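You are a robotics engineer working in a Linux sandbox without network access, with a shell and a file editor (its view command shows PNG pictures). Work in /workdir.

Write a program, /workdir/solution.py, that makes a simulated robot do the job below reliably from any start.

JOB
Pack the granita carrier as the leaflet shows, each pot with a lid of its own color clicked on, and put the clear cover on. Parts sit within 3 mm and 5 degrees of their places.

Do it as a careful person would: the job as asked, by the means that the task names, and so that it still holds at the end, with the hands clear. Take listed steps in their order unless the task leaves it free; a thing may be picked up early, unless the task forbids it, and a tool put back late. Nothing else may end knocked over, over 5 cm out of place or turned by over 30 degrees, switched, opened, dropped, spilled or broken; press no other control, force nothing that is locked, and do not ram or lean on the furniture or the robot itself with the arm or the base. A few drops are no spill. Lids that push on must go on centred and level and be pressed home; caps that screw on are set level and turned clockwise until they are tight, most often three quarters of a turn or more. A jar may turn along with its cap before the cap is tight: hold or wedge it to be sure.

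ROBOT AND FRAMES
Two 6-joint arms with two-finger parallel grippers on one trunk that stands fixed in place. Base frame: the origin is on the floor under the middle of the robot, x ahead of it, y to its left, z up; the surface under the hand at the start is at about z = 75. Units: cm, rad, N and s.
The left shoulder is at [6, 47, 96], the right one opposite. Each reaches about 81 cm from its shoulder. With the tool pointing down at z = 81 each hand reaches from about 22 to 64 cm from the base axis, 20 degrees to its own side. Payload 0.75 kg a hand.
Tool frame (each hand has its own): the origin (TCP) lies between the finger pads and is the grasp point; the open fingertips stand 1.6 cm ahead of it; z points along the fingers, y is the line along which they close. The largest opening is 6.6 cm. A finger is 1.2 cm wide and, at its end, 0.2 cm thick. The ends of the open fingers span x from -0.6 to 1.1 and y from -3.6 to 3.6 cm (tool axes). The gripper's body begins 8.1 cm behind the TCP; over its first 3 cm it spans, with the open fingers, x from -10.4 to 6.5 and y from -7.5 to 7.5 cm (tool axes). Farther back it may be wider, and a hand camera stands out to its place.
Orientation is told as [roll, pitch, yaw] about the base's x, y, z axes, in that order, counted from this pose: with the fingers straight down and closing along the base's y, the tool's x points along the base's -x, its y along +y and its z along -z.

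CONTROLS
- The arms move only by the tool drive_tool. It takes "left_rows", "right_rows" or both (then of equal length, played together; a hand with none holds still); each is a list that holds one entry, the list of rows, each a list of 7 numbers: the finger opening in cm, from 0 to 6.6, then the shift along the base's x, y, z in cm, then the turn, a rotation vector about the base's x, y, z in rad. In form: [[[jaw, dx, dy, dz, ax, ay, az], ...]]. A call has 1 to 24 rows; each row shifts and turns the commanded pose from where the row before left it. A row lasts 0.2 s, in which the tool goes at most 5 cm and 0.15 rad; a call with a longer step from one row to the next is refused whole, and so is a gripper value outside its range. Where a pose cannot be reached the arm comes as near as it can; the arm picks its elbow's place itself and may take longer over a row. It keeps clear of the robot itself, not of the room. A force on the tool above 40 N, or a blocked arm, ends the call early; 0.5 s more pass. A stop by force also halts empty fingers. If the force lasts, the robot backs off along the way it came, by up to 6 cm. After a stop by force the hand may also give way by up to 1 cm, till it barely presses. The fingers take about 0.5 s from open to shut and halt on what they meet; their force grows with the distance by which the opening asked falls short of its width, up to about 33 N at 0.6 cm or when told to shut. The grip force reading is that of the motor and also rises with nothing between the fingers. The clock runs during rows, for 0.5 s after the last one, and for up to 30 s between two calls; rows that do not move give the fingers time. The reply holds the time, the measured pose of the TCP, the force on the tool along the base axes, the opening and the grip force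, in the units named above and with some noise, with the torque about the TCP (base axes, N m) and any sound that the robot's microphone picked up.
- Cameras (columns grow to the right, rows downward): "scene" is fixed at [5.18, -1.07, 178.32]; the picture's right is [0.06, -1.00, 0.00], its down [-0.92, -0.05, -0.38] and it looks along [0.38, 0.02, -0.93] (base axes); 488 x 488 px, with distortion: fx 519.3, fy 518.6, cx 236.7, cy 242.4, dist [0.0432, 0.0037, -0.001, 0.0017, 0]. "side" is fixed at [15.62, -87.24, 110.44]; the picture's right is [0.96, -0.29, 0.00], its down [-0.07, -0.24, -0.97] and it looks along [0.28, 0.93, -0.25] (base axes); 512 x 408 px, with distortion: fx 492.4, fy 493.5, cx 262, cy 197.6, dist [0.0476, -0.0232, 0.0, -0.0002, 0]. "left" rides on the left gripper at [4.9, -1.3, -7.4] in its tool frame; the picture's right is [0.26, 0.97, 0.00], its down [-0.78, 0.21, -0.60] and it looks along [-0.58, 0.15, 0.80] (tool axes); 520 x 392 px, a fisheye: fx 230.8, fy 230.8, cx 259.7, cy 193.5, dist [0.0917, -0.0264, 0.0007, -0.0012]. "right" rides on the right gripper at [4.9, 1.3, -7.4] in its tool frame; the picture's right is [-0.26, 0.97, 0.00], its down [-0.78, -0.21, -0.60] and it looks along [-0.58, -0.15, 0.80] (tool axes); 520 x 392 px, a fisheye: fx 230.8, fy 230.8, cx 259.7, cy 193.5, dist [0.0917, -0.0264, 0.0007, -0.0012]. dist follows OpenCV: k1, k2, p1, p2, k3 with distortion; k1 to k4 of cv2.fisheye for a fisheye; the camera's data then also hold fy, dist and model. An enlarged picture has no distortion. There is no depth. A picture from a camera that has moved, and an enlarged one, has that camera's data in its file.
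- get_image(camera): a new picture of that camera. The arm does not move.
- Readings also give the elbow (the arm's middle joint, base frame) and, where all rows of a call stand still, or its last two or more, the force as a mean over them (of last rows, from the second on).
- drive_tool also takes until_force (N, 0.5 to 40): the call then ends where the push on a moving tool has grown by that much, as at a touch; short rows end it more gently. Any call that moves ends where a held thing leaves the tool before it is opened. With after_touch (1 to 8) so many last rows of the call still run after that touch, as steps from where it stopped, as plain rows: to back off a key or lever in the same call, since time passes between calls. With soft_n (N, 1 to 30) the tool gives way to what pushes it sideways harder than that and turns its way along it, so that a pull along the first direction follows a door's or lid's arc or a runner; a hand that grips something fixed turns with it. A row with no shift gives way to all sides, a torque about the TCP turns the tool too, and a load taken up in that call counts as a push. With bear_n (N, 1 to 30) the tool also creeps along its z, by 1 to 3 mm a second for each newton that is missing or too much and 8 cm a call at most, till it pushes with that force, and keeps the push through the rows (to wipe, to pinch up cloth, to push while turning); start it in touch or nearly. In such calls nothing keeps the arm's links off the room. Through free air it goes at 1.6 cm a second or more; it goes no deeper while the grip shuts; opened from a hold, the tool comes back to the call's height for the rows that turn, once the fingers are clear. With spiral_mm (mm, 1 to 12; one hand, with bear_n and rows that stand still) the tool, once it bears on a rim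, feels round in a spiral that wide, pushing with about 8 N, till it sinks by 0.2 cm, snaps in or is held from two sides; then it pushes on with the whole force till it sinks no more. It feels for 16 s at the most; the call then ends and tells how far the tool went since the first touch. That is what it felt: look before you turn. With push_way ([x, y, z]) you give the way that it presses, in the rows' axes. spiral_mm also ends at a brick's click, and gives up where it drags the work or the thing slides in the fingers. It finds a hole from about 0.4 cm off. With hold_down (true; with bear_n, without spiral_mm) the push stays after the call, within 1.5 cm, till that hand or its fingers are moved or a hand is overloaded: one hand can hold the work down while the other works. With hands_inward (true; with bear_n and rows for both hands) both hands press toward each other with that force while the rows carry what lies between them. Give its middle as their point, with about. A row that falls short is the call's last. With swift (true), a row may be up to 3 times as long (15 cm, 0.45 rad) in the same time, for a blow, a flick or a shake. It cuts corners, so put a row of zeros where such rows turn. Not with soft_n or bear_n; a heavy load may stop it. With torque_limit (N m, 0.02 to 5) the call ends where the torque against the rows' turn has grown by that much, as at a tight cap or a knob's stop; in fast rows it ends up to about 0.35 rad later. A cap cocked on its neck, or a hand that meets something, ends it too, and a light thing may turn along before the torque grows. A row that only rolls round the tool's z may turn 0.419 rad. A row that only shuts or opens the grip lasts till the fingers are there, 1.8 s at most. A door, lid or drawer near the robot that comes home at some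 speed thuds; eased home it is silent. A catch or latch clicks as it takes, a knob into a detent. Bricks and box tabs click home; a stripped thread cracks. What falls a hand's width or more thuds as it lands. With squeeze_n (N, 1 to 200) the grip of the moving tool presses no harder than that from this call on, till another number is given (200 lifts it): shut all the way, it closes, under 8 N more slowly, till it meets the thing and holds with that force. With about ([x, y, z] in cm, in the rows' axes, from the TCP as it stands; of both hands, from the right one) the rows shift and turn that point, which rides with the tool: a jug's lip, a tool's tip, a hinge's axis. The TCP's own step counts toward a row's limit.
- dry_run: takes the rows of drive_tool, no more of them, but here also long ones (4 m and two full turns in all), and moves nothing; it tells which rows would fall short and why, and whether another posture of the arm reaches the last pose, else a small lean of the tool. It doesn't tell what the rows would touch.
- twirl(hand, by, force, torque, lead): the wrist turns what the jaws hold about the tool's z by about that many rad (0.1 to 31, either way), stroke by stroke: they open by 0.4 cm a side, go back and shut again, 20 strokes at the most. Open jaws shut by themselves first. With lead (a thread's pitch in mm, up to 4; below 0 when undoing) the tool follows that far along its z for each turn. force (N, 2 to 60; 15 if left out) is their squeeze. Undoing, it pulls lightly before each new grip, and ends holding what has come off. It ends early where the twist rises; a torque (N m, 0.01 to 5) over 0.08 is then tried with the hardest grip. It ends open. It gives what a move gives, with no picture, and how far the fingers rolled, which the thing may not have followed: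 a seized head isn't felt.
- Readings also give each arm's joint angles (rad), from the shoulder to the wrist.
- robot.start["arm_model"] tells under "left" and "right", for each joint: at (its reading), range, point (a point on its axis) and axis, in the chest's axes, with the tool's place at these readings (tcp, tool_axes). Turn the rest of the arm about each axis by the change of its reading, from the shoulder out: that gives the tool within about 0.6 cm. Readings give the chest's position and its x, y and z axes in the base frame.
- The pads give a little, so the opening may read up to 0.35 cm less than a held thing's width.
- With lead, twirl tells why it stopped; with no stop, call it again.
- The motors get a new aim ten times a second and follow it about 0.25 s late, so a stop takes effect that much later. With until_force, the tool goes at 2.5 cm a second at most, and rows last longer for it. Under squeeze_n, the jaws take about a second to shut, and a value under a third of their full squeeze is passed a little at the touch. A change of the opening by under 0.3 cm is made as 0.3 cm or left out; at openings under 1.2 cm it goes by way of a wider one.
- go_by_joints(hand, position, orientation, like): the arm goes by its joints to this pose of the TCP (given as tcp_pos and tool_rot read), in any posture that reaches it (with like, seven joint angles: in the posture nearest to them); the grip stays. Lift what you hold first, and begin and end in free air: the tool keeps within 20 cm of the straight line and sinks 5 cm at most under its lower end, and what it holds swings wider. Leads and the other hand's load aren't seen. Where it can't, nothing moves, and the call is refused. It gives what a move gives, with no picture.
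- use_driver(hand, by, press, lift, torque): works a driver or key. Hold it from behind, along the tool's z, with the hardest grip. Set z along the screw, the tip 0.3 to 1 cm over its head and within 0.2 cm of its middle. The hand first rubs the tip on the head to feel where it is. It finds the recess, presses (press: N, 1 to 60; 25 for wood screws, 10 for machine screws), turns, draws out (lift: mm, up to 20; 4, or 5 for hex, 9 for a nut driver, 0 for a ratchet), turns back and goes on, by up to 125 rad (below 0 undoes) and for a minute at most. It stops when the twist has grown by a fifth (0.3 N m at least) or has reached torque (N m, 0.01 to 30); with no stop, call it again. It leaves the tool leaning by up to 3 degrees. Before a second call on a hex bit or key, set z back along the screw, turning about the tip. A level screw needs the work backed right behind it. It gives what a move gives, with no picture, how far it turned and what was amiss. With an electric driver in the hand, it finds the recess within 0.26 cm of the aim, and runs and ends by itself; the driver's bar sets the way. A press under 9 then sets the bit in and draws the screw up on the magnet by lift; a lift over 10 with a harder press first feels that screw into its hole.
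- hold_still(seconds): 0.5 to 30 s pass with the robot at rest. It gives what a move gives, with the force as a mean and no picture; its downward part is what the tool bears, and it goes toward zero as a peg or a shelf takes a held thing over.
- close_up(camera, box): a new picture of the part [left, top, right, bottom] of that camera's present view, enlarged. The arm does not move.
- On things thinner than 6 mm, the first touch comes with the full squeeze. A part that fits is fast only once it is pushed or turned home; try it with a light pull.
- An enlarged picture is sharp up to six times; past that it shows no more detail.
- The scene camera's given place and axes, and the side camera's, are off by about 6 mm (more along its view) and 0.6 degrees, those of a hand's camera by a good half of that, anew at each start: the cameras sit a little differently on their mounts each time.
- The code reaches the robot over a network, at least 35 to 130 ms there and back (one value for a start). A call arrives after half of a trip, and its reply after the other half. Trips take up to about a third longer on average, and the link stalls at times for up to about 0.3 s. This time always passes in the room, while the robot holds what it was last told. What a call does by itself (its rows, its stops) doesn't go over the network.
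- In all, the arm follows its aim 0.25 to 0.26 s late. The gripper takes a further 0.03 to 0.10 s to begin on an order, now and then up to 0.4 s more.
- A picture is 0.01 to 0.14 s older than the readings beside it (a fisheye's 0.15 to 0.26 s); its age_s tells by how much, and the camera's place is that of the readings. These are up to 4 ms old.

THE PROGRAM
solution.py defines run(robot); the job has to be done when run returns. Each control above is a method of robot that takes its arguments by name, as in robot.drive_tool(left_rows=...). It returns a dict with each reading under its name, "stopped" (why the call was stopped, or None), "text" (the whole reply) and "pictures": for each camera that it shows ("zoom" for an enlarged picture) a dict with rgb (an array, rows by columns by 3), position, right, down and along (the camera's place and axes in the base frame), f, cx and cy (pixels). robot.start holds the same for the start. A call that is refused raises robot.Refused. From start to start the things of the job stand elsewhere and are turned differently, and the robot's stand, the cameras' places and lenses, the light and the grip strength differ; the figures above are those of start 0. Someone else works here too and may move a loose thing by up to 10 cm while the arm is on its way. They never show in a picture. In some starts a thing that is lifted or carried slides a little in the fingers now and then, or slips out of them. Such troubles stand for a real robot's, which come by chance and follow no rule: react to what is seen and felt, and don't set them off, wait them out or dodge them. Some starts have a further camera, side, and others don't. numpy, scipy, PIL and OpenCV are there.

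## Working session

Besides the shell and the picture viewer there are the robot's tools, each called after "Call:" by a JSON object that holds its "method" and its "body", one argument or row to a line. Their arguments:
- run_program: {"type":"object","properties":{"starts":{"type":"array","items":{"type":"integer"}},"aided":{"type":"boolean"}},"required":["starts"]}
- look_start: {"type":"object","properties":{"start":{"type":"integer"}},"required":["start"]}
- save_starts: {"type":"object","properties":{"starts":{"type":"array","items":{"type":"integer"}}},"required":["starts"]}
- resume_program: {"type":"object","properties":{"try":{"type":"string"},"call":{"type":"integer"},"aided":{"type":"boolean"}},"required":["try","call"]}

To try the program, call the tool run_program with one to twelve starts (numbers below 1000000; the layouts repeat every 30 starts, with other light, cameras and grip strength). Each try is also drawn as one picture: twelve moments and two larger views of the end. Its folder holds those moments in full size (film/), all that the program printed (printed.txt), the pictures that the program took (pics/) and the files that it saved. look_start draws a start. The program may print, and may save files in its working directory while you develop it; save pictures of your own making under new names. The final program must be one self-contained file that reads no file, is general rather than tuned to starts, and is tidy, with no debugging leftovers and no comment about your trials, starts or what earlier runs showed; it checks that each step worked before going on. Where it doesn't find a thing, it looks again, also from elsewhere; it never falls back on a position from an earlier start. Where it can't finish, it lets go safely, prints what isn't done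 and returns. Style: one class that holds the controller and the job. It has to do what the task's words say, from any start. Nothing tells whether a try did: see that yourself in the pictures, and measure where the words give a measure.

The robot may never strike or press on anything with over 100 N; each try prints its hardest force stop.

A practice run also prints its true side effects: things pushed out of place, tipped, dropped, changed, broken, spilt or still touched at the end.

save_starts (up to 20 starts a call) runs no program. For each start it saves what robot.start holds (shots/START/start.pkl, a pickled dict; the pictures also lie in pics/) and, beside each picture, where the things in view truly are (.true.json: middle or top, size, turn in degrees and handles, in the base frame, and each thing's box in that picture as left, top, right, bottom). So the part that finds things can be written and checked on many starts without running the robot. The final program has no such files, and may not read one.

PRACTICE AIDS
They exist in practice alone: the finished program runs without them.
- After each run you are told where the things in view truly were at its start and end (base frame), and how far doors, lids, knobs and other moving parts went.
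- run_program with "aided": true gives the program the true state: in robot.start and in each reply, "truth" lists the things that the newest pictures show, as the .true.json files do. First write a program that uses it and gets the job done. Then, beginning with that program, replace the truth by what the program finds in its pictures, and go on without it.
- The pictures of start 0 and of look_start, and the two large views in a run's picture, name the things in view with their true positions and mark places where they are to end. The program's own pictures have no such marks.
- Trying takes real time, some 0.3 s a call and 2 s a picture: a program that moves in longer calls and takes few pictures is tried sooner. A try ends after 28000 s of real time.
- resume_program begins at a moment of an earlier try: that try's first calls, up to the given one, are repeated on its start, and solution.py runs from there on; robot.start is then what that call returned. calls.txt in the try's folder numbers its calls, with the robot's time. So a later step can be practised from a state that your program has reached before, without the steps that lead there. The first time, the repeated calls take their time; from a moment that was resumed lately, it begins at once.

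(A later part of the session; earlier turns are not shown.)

```bash
cd /workdir && cat src/k_job.py src/c_things.py
```

```text
    # ------------------------------------------------------------------------
    # The job
    # ------------------------------------------------------------------------

    def prepare(self):
        """Finds the things, calibrates the arms on the carrier, and reads the leaflet."""
        for arm in self.arms:
            self.park(arm)
            self.find_fingers(arm)
        self.survey()
        layout = read_layout(self.zoom(self.scene, mark(self.leaflet)), self.leaflet)
        if sorted(layout) != sorted(2 * FLAVOURS):
            raise Failed("the leaflet can't be read")
        before = self.carrier.T
        for arm in self.arms:
            self.calibrate(arm)
        self.park(arm)
        self.tie_scene(before)
        feet = [apply(thing.T, thing.points[thing.points[:, 2] < 1]) for thing in self.on_table()]
        self.border = ConvexHull(np.vstack(feet)[:, :2]).equations
        self.steps = self.list_seats(layout)

    def recover(self):
        """After a mishap: takes stock of what the hands hold, clears them away and looks at everything anew."""
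        for arm in self.arms:
            if arm.held and not self.grips(arm, arm.held):
                vars(arm.held).update(T=NOWHERE, parent=None, lost=True)
                arm.held = None
            if not arm.held and not arm.parked:
                self.set_jaw(arm, max(arm.jaw, arm.width + 0.6), 3)
        self.survey()

    def carry(self, leg):
        """Brings a thing over one leg. A hand and grip that fail are less likely to be chosen again."""
        self.note("leg", label(leg.thing), leg.arm.hand, np.arccos(-leg.grip[2, 2]) / DEG, leg.cost, world(leg.end)[:3, 3])
        place = None
        try:
            if not is_held(leg.thing):
                self.grip(leg)
                self.move(leg.arm, [self.hover(leg.arm, leg.arm.tool.T, 3.5)], 0.8)
            place = world(leg.end)[:3, 3]
            self.put(leg)
        except Failed:
            leg.thing.setbacks.append((leg.arm, leg.grip, place))
            raise
        leg.thing.relays += leg.end.home is None
        self.doubted = []

    def candidates(self, seat):
        """The things that could fill a seat; but one that is in a hand or astray in the carrier is dealt with first."""
        packed = [one.filled for step in self.steps for one in step]
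        loose = [thing for thing in self.all_of(seat.name, seat.colour) if not (among(thing, packed) or world(thing)[2, 3] < 0)]
        return [thing for thing in loose if is_held(thing)] or [thing for thing in loose if thing.parent is self.carrier] or loose

    def pack(self, seat):
        """One leg toward filling a seat."""
        if not (things := self.candidates(seat)):
            raise Failed(f"no {label(seat)} is to be found")
        pots = [pot for pot in self.all_of("pot") if pot.parent is self.carrier]
        if seat.name == "lid" and seat.parent is self.carrier:
            seat.parent = min(pots, key=lambda pot: norm(pot.T[:2, 3] - seat.T[:2, 3]))
            seat.T = planar(0, 0, LID_SEAT)
        cells = [make_seat(one.T, one.parent, one.depth) for one in self.steps[self.done] if one.name == "pot"
                 and one is not seat and all(norm(pot.T[:2, 3] - one.T[:2, 3]) > 3 for pot in pots)]
        leg = self.plan(things, seat, cells)
        if not np.isfinite(leg.cost):
            raise Failed(f"no hand can bring the {label(seat)} to its place")
        self.carry(leg)
        if leg.end.home and (not leg.thing.period or self.settle(leg.arm, leg.thing, seat)):
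            seat.filled, self.mishaps = leg.thing, 0

    def settle(self, arm, thing, seat):
        """Makes sure that a slab or the cover is fully down. One that stays up is taken again, twice at most."""
        for _ in range(0 if thing.name == "cover" else 3):
            if self.inspect(arm, thing, seat) < 0.3:
                return True
            self.press_home(arm, thing)
        thing.tries += 1
        return self.inspect(arm, thing, seat) < 0.3 or thing.tries > 2

    def review(self, step):
        """Measures from above, with the hands away, where the things of a step have come to be."""
        for arm in self.arms:
            self.park(arm)
        view, things = self.zoom(self.scene, mark(self.carrier)), [seat.filled for seat in step]
        movers = [thing.parent if thing.name == "lid" else thing for thing in things]
        free = [(self.carrier, spread([0.3, 0.3, 0], [0, 0, 1])), *((thing, thing.play) for thing in movers)]
        result = fit([view], [self.carrier, *things], self.in_sight(), free, (10, 5, 3))
        self.show([view], [self.carrier, *things])
        self.note("REVIEW", result.share, np.array([thing.T[:3, 3] for thing in movers]).ravel())
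        return result.share[1:]

    def recentre(self, pot):
        """Takes a pot by its lid and moves it to the middle of its cell."""
        lid = next(thing for thing in self.all_of("lid") if thing.parent is pot)
        here = self.stop(lid, make_seat(world(lid), depth=2.0), lid.width + 0.8)
        leg = self.leg(here, here)
        if np.isfinite(leg.cost):
            self.grip(leg)
            self.centre(leg.arm, pot)
            self.let_go(leg.arm, pot)

    def advance(self):
        """Does the next piece of work."""
        if not self.steps:
            return self.prepare()
        step = self.steps[self.done]
        empty = [seat for seat in step if seat.filled is None]
        if empty:
            return self.pack(empty[0])
        self.review(step)
        astray = [pot for pot in self.all_of("pot") if step[0].name == "lid" and pot.tries < 2
                  and norm(pot.T[:2, 3] - CELLS).min() > 0.18]
        for pot in astray:
            pot.tries += 1
            self.recentre(pot)
        self.done += not astray

    def wind_up(self):
        """Puts down what a hand still holds, and takes both hands away."""
        for arm in self.arms:
            try:
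                if arm.held and (spots := self.free_spots(arm.held)):
                    self.put(self.cheapest(self.starts(arm.held), [self.stop(arm.held, spot, 6.6) for spot in spots]))
                self.park(arm)
            except (Failed, self.robot.Refused) as reason:
                print(f"The {arm.hand} hand could not be cleared: {reason}.")

    def run(self):
        """Works through the steps. After a mishap it takes stock and goes on, unless mishaps keep coming."""
        upset = None
        while (not self.steps or self.done < len(self.steps)) and self.mishaps <= PATIENCE:
            try:
                if upset:
                    self.recover()
                upset = None
                self.advance()
            except (Failed, self.robot.Refused) as reason:
                self.note("FAILED", reason)
                upset, self.mishaps = reason, self.mishaps + 1
        self.wind_up()
        if upset:
            left = [label(seat) for step in self.steps for seat in step if seat.filled is None]
            print(f"Gave up: {upset}. Not packed: {', '.join(left) if self.steps else 'everything'}.")


# ----------------------------------------------------------------------------
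# The things of the job. Each has its origin in the middle of its foot, x along its length.
# The carrier's y points to its spoon pocket.
# ----------------------------------------------------------------------------

FLOOR, RIM, LEDGE, LID_SEAT = 1.0, 4.2, 3.2, 4.85
CELLS = [(x, y) for y in (1.9, -4.1) for x in (-6.0, 0.0, 6.0)]
RACK_SLOTS = (("long divider", 0, 0), ("short divider", -6.65, -4.84), ("short divider", 6.65, -4.84))
LEAFLET_LEAN = pose(turn=(60 * DEG, 0, 0))
PANEL, PANEL_SCALE = np.array([10.2, 5.4]), 0.41
SIGNS = (-1, 1)
NOWHERE = pose((0, 0, -500))
STOCK = [("carrier",), ("rack",), ("leaflet",), ("freezer pack",), ("freezer pack",), ("cover",), ("spoon packet",),
         *[(name, colour) for name in ("pot", "lid") for colour in 2 * FLAVOURS]]


def carrier_shape():
    parts = [block("blue", (-11.2, 11.2), (-6.9, 6.9), (0, FLOOR)),
             block("white", (-11.2, 11.2), (4.7, 5.1), (FLOOR, 4.0), (0, 0.05, 0))]
    for s in SIGNS:
        for x, y, heights in ((12.2, 7.85, (0, RIM)), (12.7, 8.4, (2.7, LEDGE))):
            end = ((11.2, y), (x - 0.6, y), (x - 0.18, y - 0.18), (x, y - 0.6))
            parts.append(solid("blue", [(s * a, t * b, z) for t in SIGNS for z in heights for a, b in end]))
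            parts.append(block("blue", (-11.2, 11.2), (s * 6.9, s * y), heights))
        parts.append(block("white", (s * 8.8, s * 9.2), (-6.9, 4.7), (FLOOR, 4.0), (0.05, 0, 0)))
        corner = ((11.2, FLOOR), (11.2, 4.0), (6.18, FLOOR), (6.18, 3.8), (6.38, 4.0))
        parts.append(solid("white", [(s * x, y, z) for y in (5.1, 6.9) for x, z in corner]))
        for t in SIGNS:
            rib = t * np.array([0.26, 0.6])
            parts.append(block("white", (s * 8.8, s * 8.3), rib - 1.1, (FLOOR, 3.8), (0, 0.1, 0)))
            parts += [block("white", rib + 3 * s, ys, (FLOOR, 3.8), (0.1, 0, 0)) for ys in ((4.2, 4.7), (-6.9, -6.4))]
    return parts


def rack_shape():
    parts = [block("wood", (-13.45, 13.45), (-6.25, 1.4), (0, 1.2), (0, 0, 0.6))]
    for name, x, y in RACK_SLOTS:
        reach = 9.4 if name == "long divider" else 6.4
        parts += [block("wood", (x - reach, x + reach), (y + s * 0.28, y + s * 0.65), (1.2, 1.95)) for s in SIGNS]
    return parts


def divider_shape(spans, whole, notched):
    return ([block("grey", (spans[0][0], spans[-1][1]), (-0.2, 0.2), whole)]
            + [block("grey", span, (-0.2, 0.2), notched) for span in spans])


def pot_shape(colour):
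    """A pot with its white band. Its glossy foot mirrors the table and shows no clear outline."""
    levels = ((colour, 0, 2.97), ("white", 2.97, 3.76), (colour, 3.76, 5.4))
    parts = [turned(paint, *[(2.11 + 0.24 * z / 5.4, z) for z in heights]) for paint, *heights in levels]
    foot, clear = parts[0], parts[0].points[:, 2] > 2.5
    foot.points, foot.tangents, foot.faces = foot.points[clear], foot.tangents[clear], foot.faces[clear]
    return parts


def handle_shape():
    return ([rounded("blue", (-4.48, 4.48), (-0.68, 0.68), (7.2, 8.6), 0.3)]
            + [rounded("blue", (s * 3.2, s * 4.42), (-0.61, 0.61), (5.8, 7.7), 0.18) for s in SIGNS])


def on_leaflet(x, y, lift=0.0):
    """The point of the leaflet at which its picture from above shows a place in the carrier."""
    return apply(LEAFLET_LEAN, (*(PANEL + PANEL_SCALE * np.array([x, y])), lift))


def leaflet_shape():
    board = solid("white", apply(LEAFLET_LEAN, list(itertools.product((-21.2, 21.2), (0, 30), (-0.3, 0)))), 1.0)
    return [board, solid("blue", [on_leaflet(*corner) for corner in itertools.product((-12.7, 12.7), (-8.4, 8.4), (0, 0.01))])]


@functools.cache
def kind(name, colour=None):
    """Shape, collision hull and grip data of a kind of thing.

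    period: the turn after which it looks the same (0 if round); width: what the fingers close on;
    tips: height down to which the fingers reach; spots: where along its length they may take it;
    squeeze: N; play: how it can lie in its seat.
    """
    def made(shape, hull=None, period=np.pi, **grip):
        hull = hull or [solid("table", np.vstack([part.vertices for part in shape]))]
        return dict(name=name, colour=colour, shape=shape, hull=hull, period=period,
                    height=bounds(hull)[1][2], points=skin(hull, 1.0), **grip)

    slot, pocket = spread([0.04, 0.04, 0.4], [0.5, 2, 0.2]), spread([0.1, 0.06, 0.4], [1, 2, 0.4])
    if name == "carrier":
        return made(carrier_shape(), carrier_shape(), 2 * np.pi, paint="blue")
    if name == "rack":
        return made(rack_shape(), rack_shape(), 2 * np.pi, paint="wood")
    if name == "leaflet":
        return made(leaflet_shape(), leaflet_shape()[:1], 2 * np.pi, paint="blue")
    if name == "long divider":
        shape = divider_shape(((-8.75, -3.28), (-2.72, 2.72), (3.28, 8.75)), (0, 1.6), (1.6, 3.2))
        return made(shape, paint="grey", width=0.4, tips=1.5, spots=(0, 1.5, 4.7, 6.2), squeeze=33, play=slot)
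    if name == "short divider":
        shape = divider_shape(((-5.75, -0.27), (0.27, 5.75)), (1.6, 3.2), (0, 1.6))
        return made(shape, paint="grey", width=0.4, tips=1.7, spots=(-2.6, 1.8, 2.6, 3.4), squeeze=33, play=slot)
    if name == "freezer pack":
        shape = [rounded("teal", (-5.58, 5.58), (-0.89, 0.89), (0, 6.2), 0.28)]
        hull = [block("teal", (-5.6, 5.6), (-0.9, 0.9), (0, 6.2))]
        return made(shape, hull, paint="teal", width=1.8, tips=4.1, spots=(0, 1.5, 3), squeeze=33, play=pocket)
    if name == "spoon packet":
        shape = [block("wood", (-6, 6), (-0.8, 0.8), (0, 5.6))]
        return made(shape, paint="wood", width=1.6, tips=3.9, spots=(0, 1.5, 3, 4.5), squeeze=20, play=pocket)
    if name == "pot":
        play = spread([0.3, 0.3, 0.05], [0.3, 0.3, 0])
        return made(pot_shape(colour), period=0, paint=colour, width=4.6, tips=3.8, spots=(0,), squeeze=25, play=play)
    if name == "lid":
        shape, play = [turned(colour, (2.67, 0), (2.67, 1.25), (2.1, 1.7))], spread([0.03, 0.03, 0.05], [0.5, 0.5, 0])
        return made(shape, period=0, paint=colour, width=5.35, tips=0.3, spots=(0,), squeeze=33, play=play)
    hull = [block("table", (-12.65, 12.65), (-8.3, 8.3), (0, 5.8)), block("blue", (-4.5, 4.5), (-0.7, 0.7), (5.8, 8.6))]
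    play = spread([0.15, 0.15, 0.4], [1, 1, 1])
    return made(handle_shape(), hull, paint="blue", width=1.4, tips=7.1, spots=(0, 1, 2), squeeze=33, play=play)


def make_thing(name, colour=None, T=NOWHERE, parent=None):
    return frame(T, parent, lost=parent is None, relays=0, tries=0, setbacks=[], **kind(name, colour))


def make_seat(T, parent=None, depth=0.0, cost=0.0, home=None, **more):
    """A place for a thing, so deep below the rim that guides it. home is the seat in the carrier that it leads to."""
    return frame(T, parent, depth=depth, cost=cost, home=home, **more)


def openings(thing):
    """How far the fingers open to let go of a thing, and to take it."""
    return [round(min(thing.width + give, 6.6), 1) for give in (0.6, 2.0)]


def mark(thing):
    """The corners, in the base frame, of what is coloured in a thing."""
    low, high = bounds([part for part in thing.shape if PAINTS[part.paint] == thing.paint])
    return apply(world(thing), list(itertools.product(*zip(low, high))))


def is_held(thing):
    return hasattr(thing.parent, "hand")


def label(thing):
    return f"{thing.colour} {thing.name}" if thing.colour else thing.name


# ----------------------------------------------------------------------------
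# The gripper, in the tool's frame, and the arm
# ----------------------------------------------------------------------------

PAD = np.array([0.35, 0, 1.3])
HAND_LENGTH, UPPER_ARM, FOREARM = 19.98, np.array([5.955, 0, 30.0]), 30.0
JOINT_AXES = (2, 1, 1, 2, 1, 2)
JOINT_LOW = np.array([-3.05, -1.81, 0.2, -3.05, -1.83, -3.05])
JOINT_HIGH = np.array([3.05, 1.22, 3.1, 3.05, 2.2, 3.05])


@functools.cache
def finger_tip(s):
    section = ((1.6, (-0.15, 0.86), (0, 0.1)), (-4.6, (-2.35, 2.1), (0.6, 2.85)))
    return [solid("black", [(x, s * y, z) for z, xs, ys in section for x in xs for y in ys], 0.12)]


@functools.cache
def finger_root(s):
    bulge = [(1.7 + 1.3 * np.cos(a), s * y, -4.9 + 1.6 * np.sin(a))
             for a in np.arange(8) * np.pi / 4 for y in (0.45, 3.1)]
    return [solid("black", bulge), block("black", (-2.7, 1.9), (s * 0.4, s * 3.2), (-8.1, -4.5))]


@functools.cache
def hand_body():
    return [block("black", (-2.3, 2.1), (-7.6, 7.6), (-10.8, -8.0)),
            block("black", (-12, -3), (-2.4, 2.4), (-14.2, -9.8)),
            block("black", (-3.3, 3.3), (-3.3, 3.3), (-23, -10.8))]


@functools.cache
def hand_points(opening):
    """Points on the fingers, on the gripper's body and on its camera."""
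    camera = block("black", (4.6, 6.7), (-2.4, 2.4), (-9.4, -7.4))
    points = [skin(hand_body(), 2.4), skin([camera], 1.3)]
    for s in SIGNS:
        fine, coarse = skin(finger_tip(s), 0.4), skin(finger_tip(s) + finger_root(s), 1.3)
        points.append(np.r_[fine[fine[:, 2] > -1.0], coarse[coarse[:, 2] <= -1.0]] + (0, s * opening / 2, 0))
    return np.vstack(points)


@functools.cache
def limb(length):
    return [block("black", (-3.2, 3.2), (-3.6, 3.6), (-3, length + 3))]


def links(shoulder, q):
    """Poses of the six joints and of the tool."""
    origins = (shoulder, (0, 0, 0), UPPER_ARM, (0, 0, FOREARM), (0, 0, 0), (0, 0, 0))
    steps = [pose(origin, np.eye(3)[axis] * angle) for origin, axis, angle in zip(origins, JOINT_AXES, q)]
    return list(itertools.accumulate(steps + [pose((0, 0, HAND_LENGTH))], np.matmul))


def forward(shoulder, q):
    return links(shoulder, q)[-1]


def jacobian(shoulder, q):
    *joints, tool = links(shoulder, q)
    axes = np.array([T[:3, axis] for T, axis in zip(joints, JOINT_AXES)])
    return np.c_[np.cross(axes, [tool[:3, 3] - T[:3, 3] for T in joints]), axes].T


def wrist_of(T):
    return T[..., :3, 3] - HAND_LENGTH * T[..., :3, 2]


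def joints_for(shoulder, T):
    """Joint angles, with the elbow up and the wrist bent down, for one tool pose or a stack of them."""
    x, y, z = np.moveaxis(wrist_of(T) - shoulder, -1, 0)
    upper, crank = norm(UPPER_ARM), np.arctan2(UPPER_ARM[0], UPPER_ARM[2])
    bend = np.arccos(np.clip((x * x + y * y + z * z - upper ** 2 - FOREARM ** 2) / (2 * upper * FOREARM), -1, 1))
    waist = np.arctan2(y, x)
    pitch = np.arctan2(np.hypot(x, y), z) - np.arctan2(FOREARM * np.sin(bend), upper + FOREARM * np.cos(bend))
    forearm = Rotation.from_euler("ZY", np.c_[waist.ravel(), (pitch + bend).ravel()])
    M = forearm.inv().as_matrix().reshape(T[..., :3, :3].shape) @ T[..., :3, :3]
    return np.stack([waist, pitch - crank, bend + crank, np.arctan2(M[..., 1, 2], M[..., 0, 2]),
                     np.arccos(np.clip(M[..., 2, 2], -1, 1)), np.arctan2(M[..., 2, 1], -M[..., 2, 0])], -1)


def leaning(heading, lean):
    """The tool with level jaws, its fingers leaning from straight down toward a heading."""
    return pose(turn=(0, 0, heading)) @ pose(turn=(0, np.pi - lean, 0))
```

```bash
cd /workdir && cat src/g_control.py src/i_planning.py
```

```text
PATIENCE = 7


class Failed(Exception):
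    """A step did not work out."""


class Packer:
    """Controls both arms and packs the carrier."""

    def __init__(self, robot):
        self.robot = robot
        self.arms = [self.make_arm("left", 1), self.make_arm("right", -1)]
        self.scene = self.make_camera("scene")
        self.things = [make_thing(*sort) for sort in STOCK]
        self.carrier, self.rack, self.leaflet = self.things[:3]
        self.things += [make_thing(name, None, planar(x, y, 1.2), self.rack) for name, x, y in RACK_SLOTS]
        self.clicked, self.doubted, self.border = False, [], None
        self.steps, self.done, self.mishaps = [], 0, 0
        self.take_readings(robot.start)
        for arm in self.arms:
            arm.aim = forward(arm.shoulder, arm.q)

    # ------------------------------------------------------------------------
    # The arms
    # ------------------------------------------------------------------------

    def make_camera(self, name, tool=None):
        picture = self.robot.start["pictures"][name]
        camera = frame((inverse(tool.T) if tool else np.eye(4)) @ camera_pose(picture), tool, name=name, tint=None)
        camera.lens = make_view(picture, camera)
        return camera

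    def make_arm(self, hand, side):
        tool = frame(self.read_pose(self.robot.start, hand), shape=hand_body(), hand=hand)
        return Record(hand=hand, side=side, shoulder=np.array([6.0, 47.0 * side, 96.0]), tool=tool,
                      camera=self.make_camera(hand, tool), offsets=np.zeros(6), fix=np.eye(4), jaw=6.6, held=None, parked=False,
                      bias=np.zeros(6), sightings=[],
                      tips=[frame(np.eye(4), tool, shape=finger_tip(s)) for s in SIGNS],
                      roots=[frame(np.eye(4), tool, shape=finger_root(s)) for s in SIGNS],
                      limbs=[frame(np.eye(4), shape=limb(30.0)) for _ in range(2)])

    @staticmethod
    def read_pose(reply, hand):
        T = pose(reply[hand + "_tcp_pos"])
        T[:3, :3] = Rotation.from_euler("xyz", reply[hand + "_tool_rot"]).as_matrix() @ np.diag([-1, 1, -1])
        return T

    def take_readings(self, reply):
        for arm in self.arms:
            arm.q = np.delete(reply[arm.hand + "_joint angles"], 2) * [-arm.side, 1, 1, -arm.side, 1, -arm.side]
            arm.width = min(reply[arm.hand + "_gripper_width"], 6.6)
            arm.force = np.array(reply[arm.hand + "_contact_force"])
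            self.place_arm(arm, self.read_pose(reply, arm.hand))

    @staticmethod
    def place_arm(arm, reading):
        """Sets the arm's model from the tool pose that its motors tell."""
        for _ in range(2):
            J = jacobian(arm.shoulder, arm.q) * LEVER[:, None]
            error = gap(forward(arm.shoulder, arm.q), reading) * LEVER
            arm.q = arm.q + np.linalg.solve(J.T @ J + 0.5 * np.eye(6), J.T @ error)
        joints = links(arm.shoulder, arm.q + arm.offsets)
        arm.reckoned = joints[-1] @ inverse(forward(arm.shoulder, arm.q)) @ reading
        arm.tool.T = arm.fix @ arm.reckoned
        arm.limbs[0].T, arm.limbs[1].T = joints[1] @ pose(turn=(0, 0.2, 0)), joints[2]
        for s, tip, root in zip(SIGNS, arm.tips, arm.roots):
            tip.T = root.T = pose((0, s * arm.width / 2, 0))

    def drive(self, arm, poses, jaw=None, **options):
        """Sends the motors' aim through tool poses. Returns why it was stopped, or None."""
        arm.jaw = arm.jaw if jaw is None else float(jaw)
        rows = []
        for step in map(gap, [arm.aim, *poses], poses):
            count = int(max(norm(step[:3]) / 4.9, norm(step[3:]) / 0.147)) + 1
            rows += [[arm.jaw, *(step / count).tolist()]] * count
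        for first in range(0, len(rows), 24):
            reply = self.robot.drive_tool(**{arm.hand + "_rows": [rows[first:first + 24]]}, **options)
            self.take_readings(reply)
            self.clicked |= "snap" in reply["text"] or "click" in reply["text"]
            if reply["stopped"]:
                arm.aim = forward(arm.shoulder, arm.q)
                return reply["stopped"]
        arm.aim = poses[-1]
        return None

    @staticmethod
    def lag(arm):
        return joints_for(arm.shoulder, arm.aim) - arm.q - sag(arm.q)

    def note_lag(self, arm, sense):
        """A joint rests anywhere within its friction's play round the bias, and at the edge if it has just moved."""
        lag, play = self.lag(arm), friction_play(arm.q)
        arm.bias = np.where(sense, lag - sense * play, np.clip(arm.bias, lag - play, lag + play))

    def move(self, arm, waypoints, speed=3.0, **options):
        """Moves the tool through poses, by at most so many cm a row, leading each joint by its lag."""
        path = joints_for(arm.shoulder, inverse(arm.fix) @ sweep([arm.tool.T, *waypoints], speed)) - arm.offsets
        start, slack, aims = arm.q, self.lag(arm) - arm.bias, []
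        for previous, q in zip(path, path[1:]):
            slack = np.clip(slack + 30 * (q - previous), -friction_play(q), friction_play(q))
            aims.append(forward(arm.shoulder, q + sag(q) + arm.bias + slack))
        stopped = self.drive(arm, aims + aims[-1:], **options)
        if not stopped:
            recent = arm.q - start if len(path) < 4 else path[-1] - path[-3]
            self.note_lag(arm, np.where(abs(recent) > 0.003, np.sign(recent), 0))
        return stopped

    def nudge(self, arm, shift, point=PAD, **options):
        """Shifts a point of the tool a little. The aim is not turned, since the motors take turns in coarse steps."""
        J = jacobian(arm.shoulder, arm.q)
        lead = np.linalg.solve(J.T @ J + 1e-4 * np.eye(6), J[:3].T)
        effect = J[:3] + np.cross(J[3:].T, arm.tool.T[:3, :3] @ point).T
        start, slack, play, step = arm.q, self.lag(arm) - arm.bias, friction_play(arm.q), np.zeros(3)
        for _ in range(60):
            pull = slack + lead @ step
            step += 0.6 * (shift - effect @ (pull - np.clip(pull, -play, play)))
        stopped = self.drive(arm, [pose(step) @ arm.aim] * 2, **options)
        if not stopped:
            moved = arm.q - start
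            sense = np.where((abs(moved) > 0.25 * play) & (moved * (lead @ step) > 0), np.sign(moved), 0)
            self.note_lag(arm, sense)
        return stopped

    def set_jaw(self, arm, opening, rows=2, **options):
        return self.drive(arm, [arm.aim] * rows, jaw=np.clip(opening, 0, 6.6), **options)

    def relax(self, arm):
        """Takes the push off whatever the hand touches."""
        self.drive(arm, [forward(arm.shoulder, arm.q + sag(arm.q) + arm.bias)] * 2)

    def obstacles(self, *but):
        """The things that stand about, except some and what rides on those."""
        moving = [*but, *(arm.tool for arm in self.arms)]
        return [thing for thing in self.things if not any(among(node, moving) for node in chain(thing))]

    def route(self, arm, goal):
        """Waypoints to a tool pose: up, across with room to spare, and down."""
        start, obstacles = arm.tool.T, self.obstacles()
        points = hand_points(round(arm.jaw, 1))
        if arm.held:
            points = np.r_[points, apply(arm.held.T, arm.held.points)]
        options = []
        low, high = sorted((start[2, 3], goal[2, 3]))
        levels = [*(high + np.array([0, 2, 4, 6, 9, 12, 16])), *np.arange(low, high - 2, 3)[::-1]]
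        for detour, level in itertools.product((0, 8, 20), levels):
            across = [within_reach(arm.shoulder, raised(T, max(level - T[2, 3], 0)), FULL_REACH - 0.3) for T in (start, goal)]
            if detour:
                across.insert(1, half_way(arm.shoulder, *across, detour))
            poses = sweep(across, 2.0)
            q = joints_for(arm.shoulder, poses) - arm.offsets
            if abs(np.diff(q, axis=0)).max() < 0.5 and (q > JOINT_LOW).all() and (q < JOINT_HIGH).all():
                lowest = (poses[:, 2, :3] @ points.T + poses[:, 2, 3:]).min() - TABLE
                options.append((min(clearance(poses, points, obstacles).min(), lowest), across))
                if options[-1][0] > 1.8:
                    break
        room, across = max(options, key=lambda option: option[0], default=(-1, None))
        if room < 0.2:
            raise Failed("there is no free way for the arm")
        return [T for T, previous in zip(across + [goal], [start] + across) if norm(gap(previous, T) * LEVER) > 0.05] or [goal]

    def travel(self, arm, goal):
        for other in self.arms:
            if other is not arm:
                self.park(other)
        arm.parked = False
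        if stopped := self.move(arm, self.route(arm, goal)):
            raise Failed(f"the {arm.hand} arm was stopped on its way: {stopped}")
        arm.tool.T, arm.fix = arm.reckoned, np.eye(4)

    def park(self, arm):
        """Takes a hand out to its side, with its load upright. Going there by the joints also tells the motors' aim exactly."""
        if arm.parked:
            return
        T = pose((24.0, 50.0 * arm.side, 108.0)) @ leaning(0, 0)
        if arm.held:
            T[:3, :3] = unrolled(arm.tool.T, 0)[:3, :3]
            T[:3, 3] = (26.0, 50.0 * arm.side, 122.0) + HAND_LENGTH * T[:3, 2]
        if not self.carrier.lost or arm.tool.T[2, 3] < TABLE + 18:
            self.move(arm, self.route(arm, T), 3.0 if arm.held else 4.5)
        try:
            angles = Rotation.from_matrix(T[:3, :3] @ np.diag([-1, 1, -1])).as_euler("xyz")
            self.take_readings(self.robot.go_by_joints(hand=arm.hand, position=T[:3, 3].tolist(), orientation=angles.tolist()))
            arm.aim, arm.bias = T, np.zeros(6)
            self.note_lag(arm, np.zeros(6))
        except self.robot.Refused:
            self.move(arm, [T])
        arm.parked = True

    # ------------------------------------------------------------------------
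    # Planning: which hand takes which thing how, and whether by way of a spot that both hands reach
    # ------------------------------------------------------------------------

    def stop(self, thing, seat, opening, slant=np.eye(4)):
        """Per arm and grip, what it costs to hold a thing at a seat, and how the thing is then turned.

        rest is what it will cost to go on from there.
        """
        T = world(seat)
        obstacles = [other for other in self.obstacles(thing) if other.name in ("leaflet", "carrier", "cover", "rack")
                     or norm(world(other)[:2, 3] - T[:2, 3]) < 28]
        costs, turns = zip(*(hold_costs(arm, thing, T @ slant, opening, seat.depth + 1, obstacles) for arm in self.arms))
        return Record(thing=thing, seat=seat, opening=opening, cost=np.array(costs) + seat.cost,
                      turns=slant @ np.array(turns), rest=0.0)

    def entries(self, thing, seat):
        """The poses in which a thing can be let go for its seat: upright, or for a slab tilted in the pocket's mouth."""
        yield seat
        for tilt in (8, 14, 20) if thing.name in ("spoon packet", "freezer pack") else ():
            side = np.sign(apply(inverse(world(seat)), (0, 0, TABLE))[1])
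            edge = (0, side * thing.width / 2, 0)
            mouth = pose(np.add(edge, (0, side * (0.07 - 0.55 * np.tan(tilt * DEG)), 2.45)), (-side * tilt * DEG, 0, 0))
            yield make_seat(seat.T @ mouth @ pose(np.negative(edge)), seat.parent, 0.75, cost=0.5 + tilt / 20, home=seat)

    def free_spots(self, thing):
        """Seats among the other things where one can be put down: some that both hands reach, and some for each hand."""
        if "divider" in thing.name:
            slots = [make_seat(planar(x, y, 1.2), self.rack, 0.75) for name, x, y in RACK_SLOTS if name == thing.name]
            others = [world(other)[:3, 3] for other in self.all_of(thing.name)]
            return [slot for slot in slots if norm(others - world(slot)[:3, 3]).min() > 1.5]
        spots = AREA[::4, ::4].reshape(-1, 2)
        spots = spots[(spots @ self.border[:, :2].T + self.border[:, 2]).max(1) < -1.5]
        reaches = np.array([norm(spots - arm.shoulder[:2]) for arm in self.arms])
        chosen = []
        for yaw in np.arange(0, np.pi, np.pi / 6) if thing.period else [0]:
            poses = np.array([planar(x, y, TABLE, yaw) for x, y in spots])
            room = clearance(poses, thing.points[thing.points[:, 2] < 3][::2], self.obstacles(thing), 3.0)
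            fits = (room > 0.9) & ((apply(planar(0, 0, 0, yaw), thing.points[::9])[:, None, :2] + spots)
                                   @ self.border[:, :2].T + self.border[:, 2] < 1.5).all((0, 2))
            for reach, count in zip((reaches.max(0), *reaches), (2, 1, 1) if thing.period else (10, 3, 3)):
                cost = np.where(fits & (reach < 76), np.maximum(reach, 54) / 4 + reaches.max(0) / 20 - room, np.inf)
                for _ in range(count):
                    if np.isfinite(cost.min()):
                        chosen.append(make_seat(poses[cost.argmin()], depth=1.0))
                        fits &= norm(spots - spots[cost.argmin()]) > 3
                        cost[~fits] = np.inf
        return chosen

    def starts(self, thing):
        """The ways to begin with a thing: as it is held, or with the fingers wide or narrow, and on a slab also aslant."""
        if is_held(thing):
            cost = np.array([[0 if arm.held is thing else np.inf] for arm in self.arms])
            return [Record(thing=thing, opening=0, cost=cost, turns=np.tile(np.eye(4), (2, 1, 1, 1)))]
        ways = [(openings(thing)[1], 0, 0), (round(thing.width + 1, 1), 0, 0.7)]
        if thing.name in ("spoon packet", "freezer pack") and thing.parent is None:
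            ways += [(openings(thing)[1], sign * tilt, 0.5 + tilt / 20) for sign in SIGNS for tilt in (6, 12)]
        return [self.stop(thing, make_seat(world(thing), depth=2.0, cost=cost), opening,
                          pose((0, 0, thing.tips), (tilt * DEG, 0, 0)) @ pose((0, 0, -thing.tips)))
                for opening, tilt, cost in ways]

    def leg(self, here, there):
        """The best hand and grip from one stop to another. Two easy legs cost less than one hard one."""
        grips, costs = grips_of(here.thing)
        total = here.cost + there.cost + costs
        for arm, tried, place in here.thing.setbacks:
            if place is None or norm(place - world(there.seat)[:3, 3]) < 2.5:
                alike = np.einsum("nij,ij->n", grips[:, :3, :3], tried[:3, :3]) > 2.97
                total[[one is arm for one in self.arms]] += 0.4 + alike
        hand, grip = np.unravel_index(total.argmin(), total.shape)
        return Record(cost=total.min() ** 2 + 4.5 + there.rest, thing=here.thing, arm=self.arms[hand], end=there.seat,
                      grip=grips[grip], opening=here.opening, turn=here.turns[hand, grip], end_turn=there.turns[hand, grip])

    def cheapest(self, starts, ends):
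        return min(itertools.starmap(self.leg, itertools.product(starts, ends)), key=lambda leg: leg.cost)

    def plan(self, things, seat, spare=()):
        """The next leg on the cheapest way of one of some like things to a seat, which may lead over relay spots."""
        twin = make_thing(seat.name, seat.colour)
        mover, (narrow, wide) = things[0] if is_held(things[0]) else twin, openings(twin)
        starts = [start for thing in things for start in self.starts(thing)]
        best = self.cheapest(starts, [self.stop(mover, end, narrow) for end in self.entries(twin, seat)])
        if best.cost > 11 and not (np.isfinite(best.cost) and max(thing.relays for thing in things) > 2):
            ends = [self.stop(twin, end, narrow) for end in self.entries(twin, seat)]
            relays = [self.stop(twin, spot, wide) for spot in [*self.free_spots(twin), *spare]]
            for onward in (ends, ends + relays):
                for relay in relays:
                    relay.rest = self.cheapest([relay], onward).cost
            if mover is not twin:
                relays = [Record(**vars(self.stop(mover, relay.seat, wide)) | dict(rest=relay.rest)) for relay in relays]
            best = min([best, self.cheapest(starts, relays)] if relays else [best], key=lambda leg: leg.cost)
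        return best

    def list_seats(self, layout):
        """What goes where, in the leaflet's steps. Within a step, the places far from the left hand come first."""
        def seat(name, colour, x, y, z=FLOOR, yaw=0.0, depth=RIM - FLOOR):
            one = make_seat(planar(x, y, z, yaw), self.carrier, depth, name=name, colour=colour, filled=None)
            one.home = one
            return one

        steps = [[seat("long divider", None, 0, -1.1)],
                 [seat("short divider", None, 3 * s, -1.1, yaw=np.pi / 2) for s in SIGNS],
                 [seat("freezer pack", None, 10.2 * s, -1.1, yaw=np.pi / 2) for s in SIGNS],
                 [seat("spoon packet", None, 0, 6.0)],
                 [seat("pot", colour, *cell) for cell, colour in zip(CELLS, layout)],
                 [seat("lid", colour, *cell, FLOOR + LID_SEAT, depth=0.7) for cell, colour in zip(CELLS, layout)],
                 [seat("cover", None, 0, 0, LEDGE, depth=RIM - LEDGE)]]
        return [sorted(step, key=lambda one: -norm(world(one)[:3, 3] - self.arms[0].shoulder)) for step in steps]
```

```bash
cd /workdir && cat src/a_geometry.py src/d_vision.py src/f_paths.py
```

```text
import functools
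import itertools
from types import SimpleNamespace as Record

import cv2
import numpy as np
from scipy.ndimage import gaussian_filter1d
from scipy.optimize import least_squares
from scipy.spatial import ConvexHull
from scipy.spatial.transform import Rotation

# ----------------------------------------------------------------------------
# Rigid motions (cm, rad); a pose is a 4 x 4 matrix
# ----------------------------------------------------------------------------

DEG = np.pi / 180
TABLE = 75.0


def pose(shift=(0, 0, 0), turn=(0, 0, 0)):
    T = np.eye(4)
    T[:3, :3] = cv2.Rodrigues(np.array(turn, float))[0]
    T[:3, 3] = shift
    return T


def planar(x, y, z, yaw=0.0):
    return pose((x, y, z), (0, 0, yaw))


def inverse(T):
    return np.linalg.inv(T)


def apply(T, points):
    return np.asarray(points, float) @ T[:3, :3].T + T[:3, 3]


def turn_of(T):
    return Rotation.from_matrix(T[:3, :3]).as_rotvec()


def twist(T):
    return np.r_[T[:3, 3], turn_of(T)]


def gap(A, B):
    """Shift and turn, in the outer frame, that lead from pose A to pose B."""
    return np.r_[B[:3, 3] - A[:3, 3], turn_of(B @ inverse(A))]


def nudged(T, step):
    """Pose T after a shift and a turn about its own origin, given in the outer frame."""
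    out = pose(turn=step[3:]) @ T
    out[:3, 3] = T[:3, 3] + step[:3]
    return out


def raised(T, height):
    return pose((0, 0, height)) @ T


def yaw_of(T):
    return np.arctan2(T[1, 0], T[0, 0])


def tilt_of(T):
    return np.arccos(np.clip(T[2, 2], -1, 1))


def wrapped(angle, period=2 * np.pi):
    return (angle + period / 2) % period - period / 2


def norm(v):
    return np.linalg.norm(v, axis=-1)


def spread(shift, turn):
    """Six standard deviations from a shift (cm) and a turn (degrees), each one or three values."""
    return np.r_[np.broadcast_to(shift, 3), np.broadcast_to(turn, 3) * DEG]


def frame(T, parent=None, **more):
    return Record(T=T, parent=parent, **more)


def chain(node):
    return [] if node is None else [node] + chain(node.parent)


def among(node, nodes):
    return any(node is other for other in nodes)


def world(node):
    return node.T if node.parent is None else world(node.parent) @ node.T


# ----------------------------------------------------------------------------
# Cameras, and fitting the outlines of shapes to their pictures
# ----------------------------------------------------------------------------

def camera_pose(picture):
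    T = np.eye(4)
    T[:3, :3] = Rotation.from_matrix(np.c_[picture["right"], picture["down"], picture["along"]]).as_matrix()
    T[:3, 3] = picture["position"]
    return T


def make_view(picture, camera):
    rgb = picture["rgb"].astype(np.float32)
    return Record(camera=camera, rgb=rgb, size=np.array(rgb.shape[1::-1]), dist=picture.get("dist"),
                  focal=np.array([picture["f"], picture.get("fy", picture["f"])]),
                  centre=np.array([picture["cx"], picture["cy"]]), fisheye=picture.get("model") == "fisheye",
                  tint=None, hues=None, only=None)


def fisheye_radius(k, angle):
    return angle * np.polyval([k[3], k[2], k[1], k[0], 1], angle ** 2)


def distorted(k, xy):
    x, y = xy[..., 0], xy[..., 1]
    r2 = np.minimum(x * x + y * y, 1.0)
    gain = np.polyval([k[4], k[1], k[0], 1], r2)
    return np.stack([x * gain + 2 * k[2] * x * y + k[3] * (r2 + 2 * x * x),
                     y * gain + 2 * k[3] * x * y + k[2] * (r2 + 2 * y * y)], -1)


def project(view, points):
    """Pixels of points that are given in the camera's frame."""
    if view.fisheye:
        r = np.maximum(norm(points[..., :2]), 1e-9)
        angle = np.minimum(np.arctan2(r, points[..., 2]), 1.6)
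        xy = points[..., :2] * (fisheye_radius(view.dist, angle) / r)[..., None]
    else:
        xy = points[..., :2] / np.maximum(points[..., 2:], 1e-3)
        if view.dist is not None:
            xy = distorted(view.dist, xy)
    return xy * view.focal + view.centre


def pixels(view, points):
    return project(view, apply(inverse(world(view.camera)), points))


def sight(view, uv):
    """Unit rays, in the base frame, through pixels."""
    xy = (uv - view.centre) / view.focal
    if view.fisheye:
        r, table = np.maximum(norm(xy), 1e-9), np.linspace(0, 1.6, 400)
        angle = np.interp(r, fisheye_radius(view.dist, table), table)
        rays = np.c_[xy * (np.sin(angle) / r)[:, None], np.cos(angle)]
    else:
        ideal = xy
        for _ in range(0 if view.dist is None else 4):
            ideal = ideal + xy - distorted(view.dist, ideal)
        rays = np.c_[ideal, np.ones(len(xy))]
    return rays / norm(rays)[:, None] @ world(view.camera)[:3, :3].T


def in_picture(view, uv, margin=3):
    inside = ((uv > margin) & (uv < view.size - 1 - margin)).all(-1)
    return inside & (norm((uv - view.centre) / view.focal) < 1.12) if view.fisheye else inside


def outline(view, thing, things):
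    """The visible outline points of a thing, with the change of colour expected across each, in light and in shade."""
    T, eye = world(thing), world(view.camera)[:3, 3]
    local_eye = apply(inverse(T), eye)
    rows = []
    for part in thing.shape:
        facing = np.einsum("nki,ni->nk", part.faces, local_eye - part.points) > 0
        rim = facing[:, 0] != facing[:, 1]
        rows.append(np.c_[part.points[rim], part.tangents[rim], part.faces[rim].sum(1), np.full(rim.sum(), part.paint)])
    rows = np.vstack(rows)
    rows = rows[in_picture(view, pixels(view, apply(T, rows[:, :3])))]
    uv, along, out = (pixels(view, apply(T, rows[:, :3] + step)) for step in (0, 0.01 * rows[:, 3:6], 0.01 * rows[:, 6:9]))
    normal = (along - uv)[:, ::-1] * [1, -1]
    normal *= (np.sign(((out - uv) * normal).sum(1)) / np.maximum(norm(normal), 1e-9))[:, None]
    reach = norm(apply(T, rows[:, :3]) - eye)
    probes = np.vstack([uv + offset * normal for offset in (-2.0, -0.3, 0.3, 2.5)])
    depth, paint, owner = (a.reshape(4, -1) for a in cast(things, eye, sight(view, probes)))
    own = [t is thing for t in things].index(True)
    keep = ((owner[1] == own) & (paint[0] == rows[:, 9]) & (paint[1] == rows[:, 9]) & (paint[2] == paint[3])
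            & (depth[1] > reach - 0.6) & (depth[2] > reach - 0.15))
    shaded = np.where(paint[1, :, None] >= FIRST_HUE, LOG_SHADE[paint[2]], LOG_PAINT[paint[2]])
    change = np.stack([LOG_PAINT[paint[2]], shaded], 1) - LOG_PAINT[paint[1], None]
    change -= 0.6 * change.mean(2, keepdims=True)
    keep &= (norm(change[:, 0]) > 0.2) & (paint[1] != paint[2])
    return rows[keep, :3], uv[keep], normal[keep], change[keep]


def trace(view, thing, things, reach, most=500):
    """For outline points of a thing: the best three edges that the picture has across each."""
    found = outline(view, thing, things)
    chosen = np.linspace(0, len(found[0]) - 1, min(most, len(found[0]))).astype(int)
    points, uv, normal, change = (a[chosen] for a in found)
    if not len(points):
        return None
    steps = np.arange(-reach - 3, reach + 3.01, 0.5)
    grid = uv[:, None] + steps[:, None] * normal[:, None]
    side = (normal[:, ::-1] * [1, -1])[:, None]
    colours = sum(cv2.remap(view.rgb, (grid + k * side).astype(np.float32), None, cv2.INTER_LINEAR,
                            borderMode=cv2.BORDER_REPLICATE) for k in (-1, 0, 1)) / 3
    slope = 2 * gaussian_filter1d(colours, 1.6, axis=1, order=1)
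    log_slope = slope / (gaussian_filter1d(colours, 4.0, axis=1) + 12)
    log_slope -= 0.6 * log_slope.mean(2, keepdims=True)
    size = norm(change).T[..., None]
    response = np.einsum("nkc,nvc->vnk", log_slope, change) / size
    likeness = np.clip(response / (norm(log_slope) + 1e-6), 0, 1)
    quality = (np.clip(response / np.maximum(size, 0.2) / 0.14, 0, 1) * likeness ** 3).max(0)
    strength = norm(gaussian_filter1d(colours ** 2, 1.6, axis=1, order=1)) * likeness.max(0)
    left, mid, right = strength[:, :-2], strength[:, 1:-1], strength[:, 2:]
    peak = (mid > left) & (mid >= right) & in_picture(view, grid[:, 1:-1], 1) & (abs(steps[1:-1]) <= reach + 1)
    score = np.where(peak & (quality[:, 1:-1] > 0.2), quality[:, 1:-1], 0)
    offset = steps[1:-1] + 0.25 * (left - right) / np.minimum(left - 2 * mid + right, -1e-6)
    best = np.argsort(-score * (1 - 0.3 * abs(steps[1:-1]) / reach), axis=1)[:, :3]
    score, offset = np.take_along_axis(score, best, 1), np.take_along_axis(offset, best, 1)
    distance = norm(apply(world(thing), points).mean(0) - world(view.camera)[:3, 3])
    return Record(view=view, thing=thing, points=points, normal=normal, score=score,
                  near=max(1.2, 0.06 * view.focal[0] / distance),
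                  across=(uv * normal).sum(1)[:, None] + np.where(score > 0, offset, 0))


def misfit(edges, free):
    """Distances (px) from outline points to their edges, and the derivatives by the free frames."""
    view, T = edges.view, world(edges.thing)
    eye = world(view.camera)
    points = apply(T, edges.points)
    local = apply(inverse(eye), points)
    level = (project(view, local + 0.002 * np.r_[np.zeros((1, 3)), np.eye(3)][:, None]) * edges.normal).sum(2)
    gradient = (level[1:] - level[0]).T / 0.002 @ eye[:3, :3].T
    J = np.zeros((len(points), 6 * len(free)))
    for k, (node, _) in enumerate(free):
        sign = among(node, chain(edges.thing)) - among(node, chain(view.camera))
        if sign:
            N = world(node)
            moment = np.cross(points - N[:3, 3], gradient)
            J[:, 6 * k:6 * k + 6] = sign * np.c_[gradient @ N[:3, :3], moment @ N[:3, :3]]
    return edges.across - level[0][:, None], J


def fit(views, targets, things, free, reaches=(12, 5, 3)):
    """Moves the free frames, each within its spread, till the targets' outlines lie on the pictures' edges.

    Returns the information matrix of the frames and, per target, how much of its outline was found.
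    """
    origins = [node.T.copy() for node, _ in free]
    prior = np.diag(np.concatenate([1 / np.maximum(sigma, 1e-5) ** 2 for _, sigma in free]))
    for reach in reaches:
        traces = [edges for view in views for thing in targets
                  if among(thing, view.only or things) and (edges := trace(view, thing, view.only or things, reach))]
        for width in np.geomspace(0.6 * reach, max(0.2 * reach, 0.7), 5):
            H = prior.copy()
            g = prior @ np.concatenate([twist(inverse(node.T) @ T) for (node, _), T in zip(free, origins)])
            for edges in traces:
                error, J = misfit(edges, free)
                belief = edges.score * np.exp(-0.5 * (error / width) ** 2)
                belief /= belief.sum(1, keepdims=True) + 0.15
                weight = 1 / (1.0 + 0.5 * width ** 2)
                H += weight * J.T @ (J * belief.sum(1)[:, None])
                g += weight * J.T @ (belief * error).sum(1)
            step = np.linalg.solve(H, g).reshape(-1, 6)
            for (node, _), move in zip(free, step):
                node.T = node.T @ pose(move[:3], move[3:])
    tally = np.zeros((len(targets), 2))
    for edges in traces:
        close = (abs(misfit(edges, free)[0]) < edges.near) & (edges.score > 0)
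        tally[[t is edges.thing for t in targets].index(True)] += close.any(1).sum(), len(close)
    return Record(information=H, found=tally[:, 0], share=tally[:, 0] / np.maximum(tally[:, 1], 1), traces=traces)



# ----------------------------------------------------------------------------
# Paths
# ----------------------------------------------------------------------------

LEVER = np.array([1, 1, 1, 10, 10, 10])

# Views of the carrier for calibration: turn from the shoulder's bearing, lean, distance back, height
LOOKOUTS = ((0, 15, 14, 19), (0, 0, 17, 12), (-45, 10, 11, 15), (-35, 35, 12, 12), (0, 35, 10, 11),
            (40, 30, 10, 11), (45, 10, 14, 14))
FULL_REACH = 59.4


def load_of(q):
    """The share of its greatest load that the shoulder bears."""
    return max(0.64 * np.sin(q[1] + 0.196) + 0.36 * np.sin(q[1] + q[2]), 0.0)


def sag(q):
    """By how much the motors' aim has to lead the joints against the arm's weight."""
    return np.array([0, -25.5 * load_of(q), -7, 0, -1.2, 0]) / 1000


def friction_play(q):
    """How far the aim can go to either side of that before a joint follows."""
    return np.array([2.8, 4 + 13.3 * load_of(q), 6.4, 2.4, 2.6, 2.4]) / 1000


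def within_reach(shoulder, T, reach=57.5):
    """The tool pose, drawn level toward the shoulder as far as is needed to reach it."""
    away = wrist_of(T) - shoulder
    excess = max(norm(away[:2]) - np.sqrt(max(reach ** 2 - away[2] ** 2, 0)), 0)
    return pose(np.r_[-excess * away[:2] / norm(away[:2]), 0]) @ T


def unrolled(T, bearing):
    """The tool pose, turned about the vertical so that its wrist needs no roll for an arm that has this bearing."""
    return pose(turn=(0, 0, bearing - yaw_of(T @ pose(turn=(0, 0, np.pi / 2))) + np.pi / 2)) @ T


def half_way(shoulder, A, B, detour):
    """A pose between two others, nearer to the shoulder, in which the wrist is not rolled."""
    wrist = (wrist_of(A) + wrist_of(B)) / 2
    bearing = np.arctan2(*(wrist - shoulder)[1::-1])
    T = unrolled(A, bearing)
    T[:3, 3] = wrist - detour * np.array([np.cos(bearing), np.sin(bearing), 0]) + HAND_LENGTH * T[:3, 2]
    return T


def sweep(waypoints, pitch):
    """Tool poses along a path on which the wrist goes straight from each waypoint to the next."""
    poses = [waypoints[0]]
    for A, B in zip(waypoints, waypoints[1:]):
        shift, turn = wrist_of(B) - wrist_of(A), gap(A, B)[3:]
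        count = int(max(norm(B[:3, 3] - A[:3, 3]) / pitch, norm(turn) / (0.035 * pitch))) + 1
        for share in np.arange(1, count + 1) / count:
            T = pose(turn=share * turn) @ A
            T[:3, 3] = wrist_of(A) + share * shift + HAND_LENGTH * T[:3, 2]
            poses.append(T)
    return np.array(poses)


def grips_of(thing):
    """The ways to hold a thing: tool poses in its frame, leaning along its length, and what each costs."""
    if is_held(thing):
        return inverse(thing.T)[None], np.zeros(1)
    grips, costs = [], []
    for lean, spot in itertools.product(np.arange(0, 61, 7.5) * DEG, thing.spots):
        T = pose((-spot, 0, 0)) @ leaning(0, lean) @ pose(-PAD)
        grips.append(raised(T, thing.tips - apply(T, finger_tip(1)[0].vertices)[:, 2].min()))
        costs.append(0.5 * (lean / (45 * DEG)) ** 2 + 0.2 * (spot / 6) ** 2)
    return np.array(grips), np.array(costs)


def turns_of(thing):
    """The turns about its own axis that leave a thing as it looks."""
    return np.array([pose(turn=(0, 0, yaw)) for yaw in np.arange(0, 2 * np.pi - 1e-6, thing.period or 10 * DEG)])


def posture_cost(arm, tools, lift):
    """How awkward tool poses, and a straight lift from them, are for an arm; infinite where it can't do them."""
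    q = joints_for(arm.shoulder, tools) - arm.offsets
    away = wrist_of(tools) - arm.shoulder
    stretch = np.maximum(norm(away), norm(away + (0, 0, lift)))
    cost = ((np.maximum(stretch - 52, 0) / 7) ** 2 + (np.maximum(stretch - 57, 0) / 2) ** 2
            + 0.05 * (q[..., 3] ** 2 + q[..., 5] ** 2) + 3 * np.maximum(0.6 - q[..., 4], 0))
    able = (stretch < FULL_REACH) & (q > JOINT_LOW).all(-1) & (q < JOINT_HIGH).all(-1) & (q[..., 4] > 0.25)
    return np.where(able, cost, np.inf)


def hold_costs(arm, thing, T, opening, lift, obstacles):
    """For each grip of a thing at pose T: the least cost over the thing's turns, and the turn that has it."""
    tools = (T @ turns_of(thing))[None] @ grips_of(thing)[0][:, None]
    cost = posture_cost(arm, tools, lift)
    able = np.isfinite(cost)
    if able.any() and obstacles:
        room = clearance(tools[able], hand_points(opening), obstacles, 1.2)
        room = np.minimum(room, clearance(raised(tools[able], 3), hand_points(opening)[::2], obstacles, 1.2))
        cost[able] += np.where(room > 0.15, 2 * (1 - room / 1.2) ** 2, np.inf)
    return cost.min(1), turns_of(thing)[cost.argmin(1)]
```

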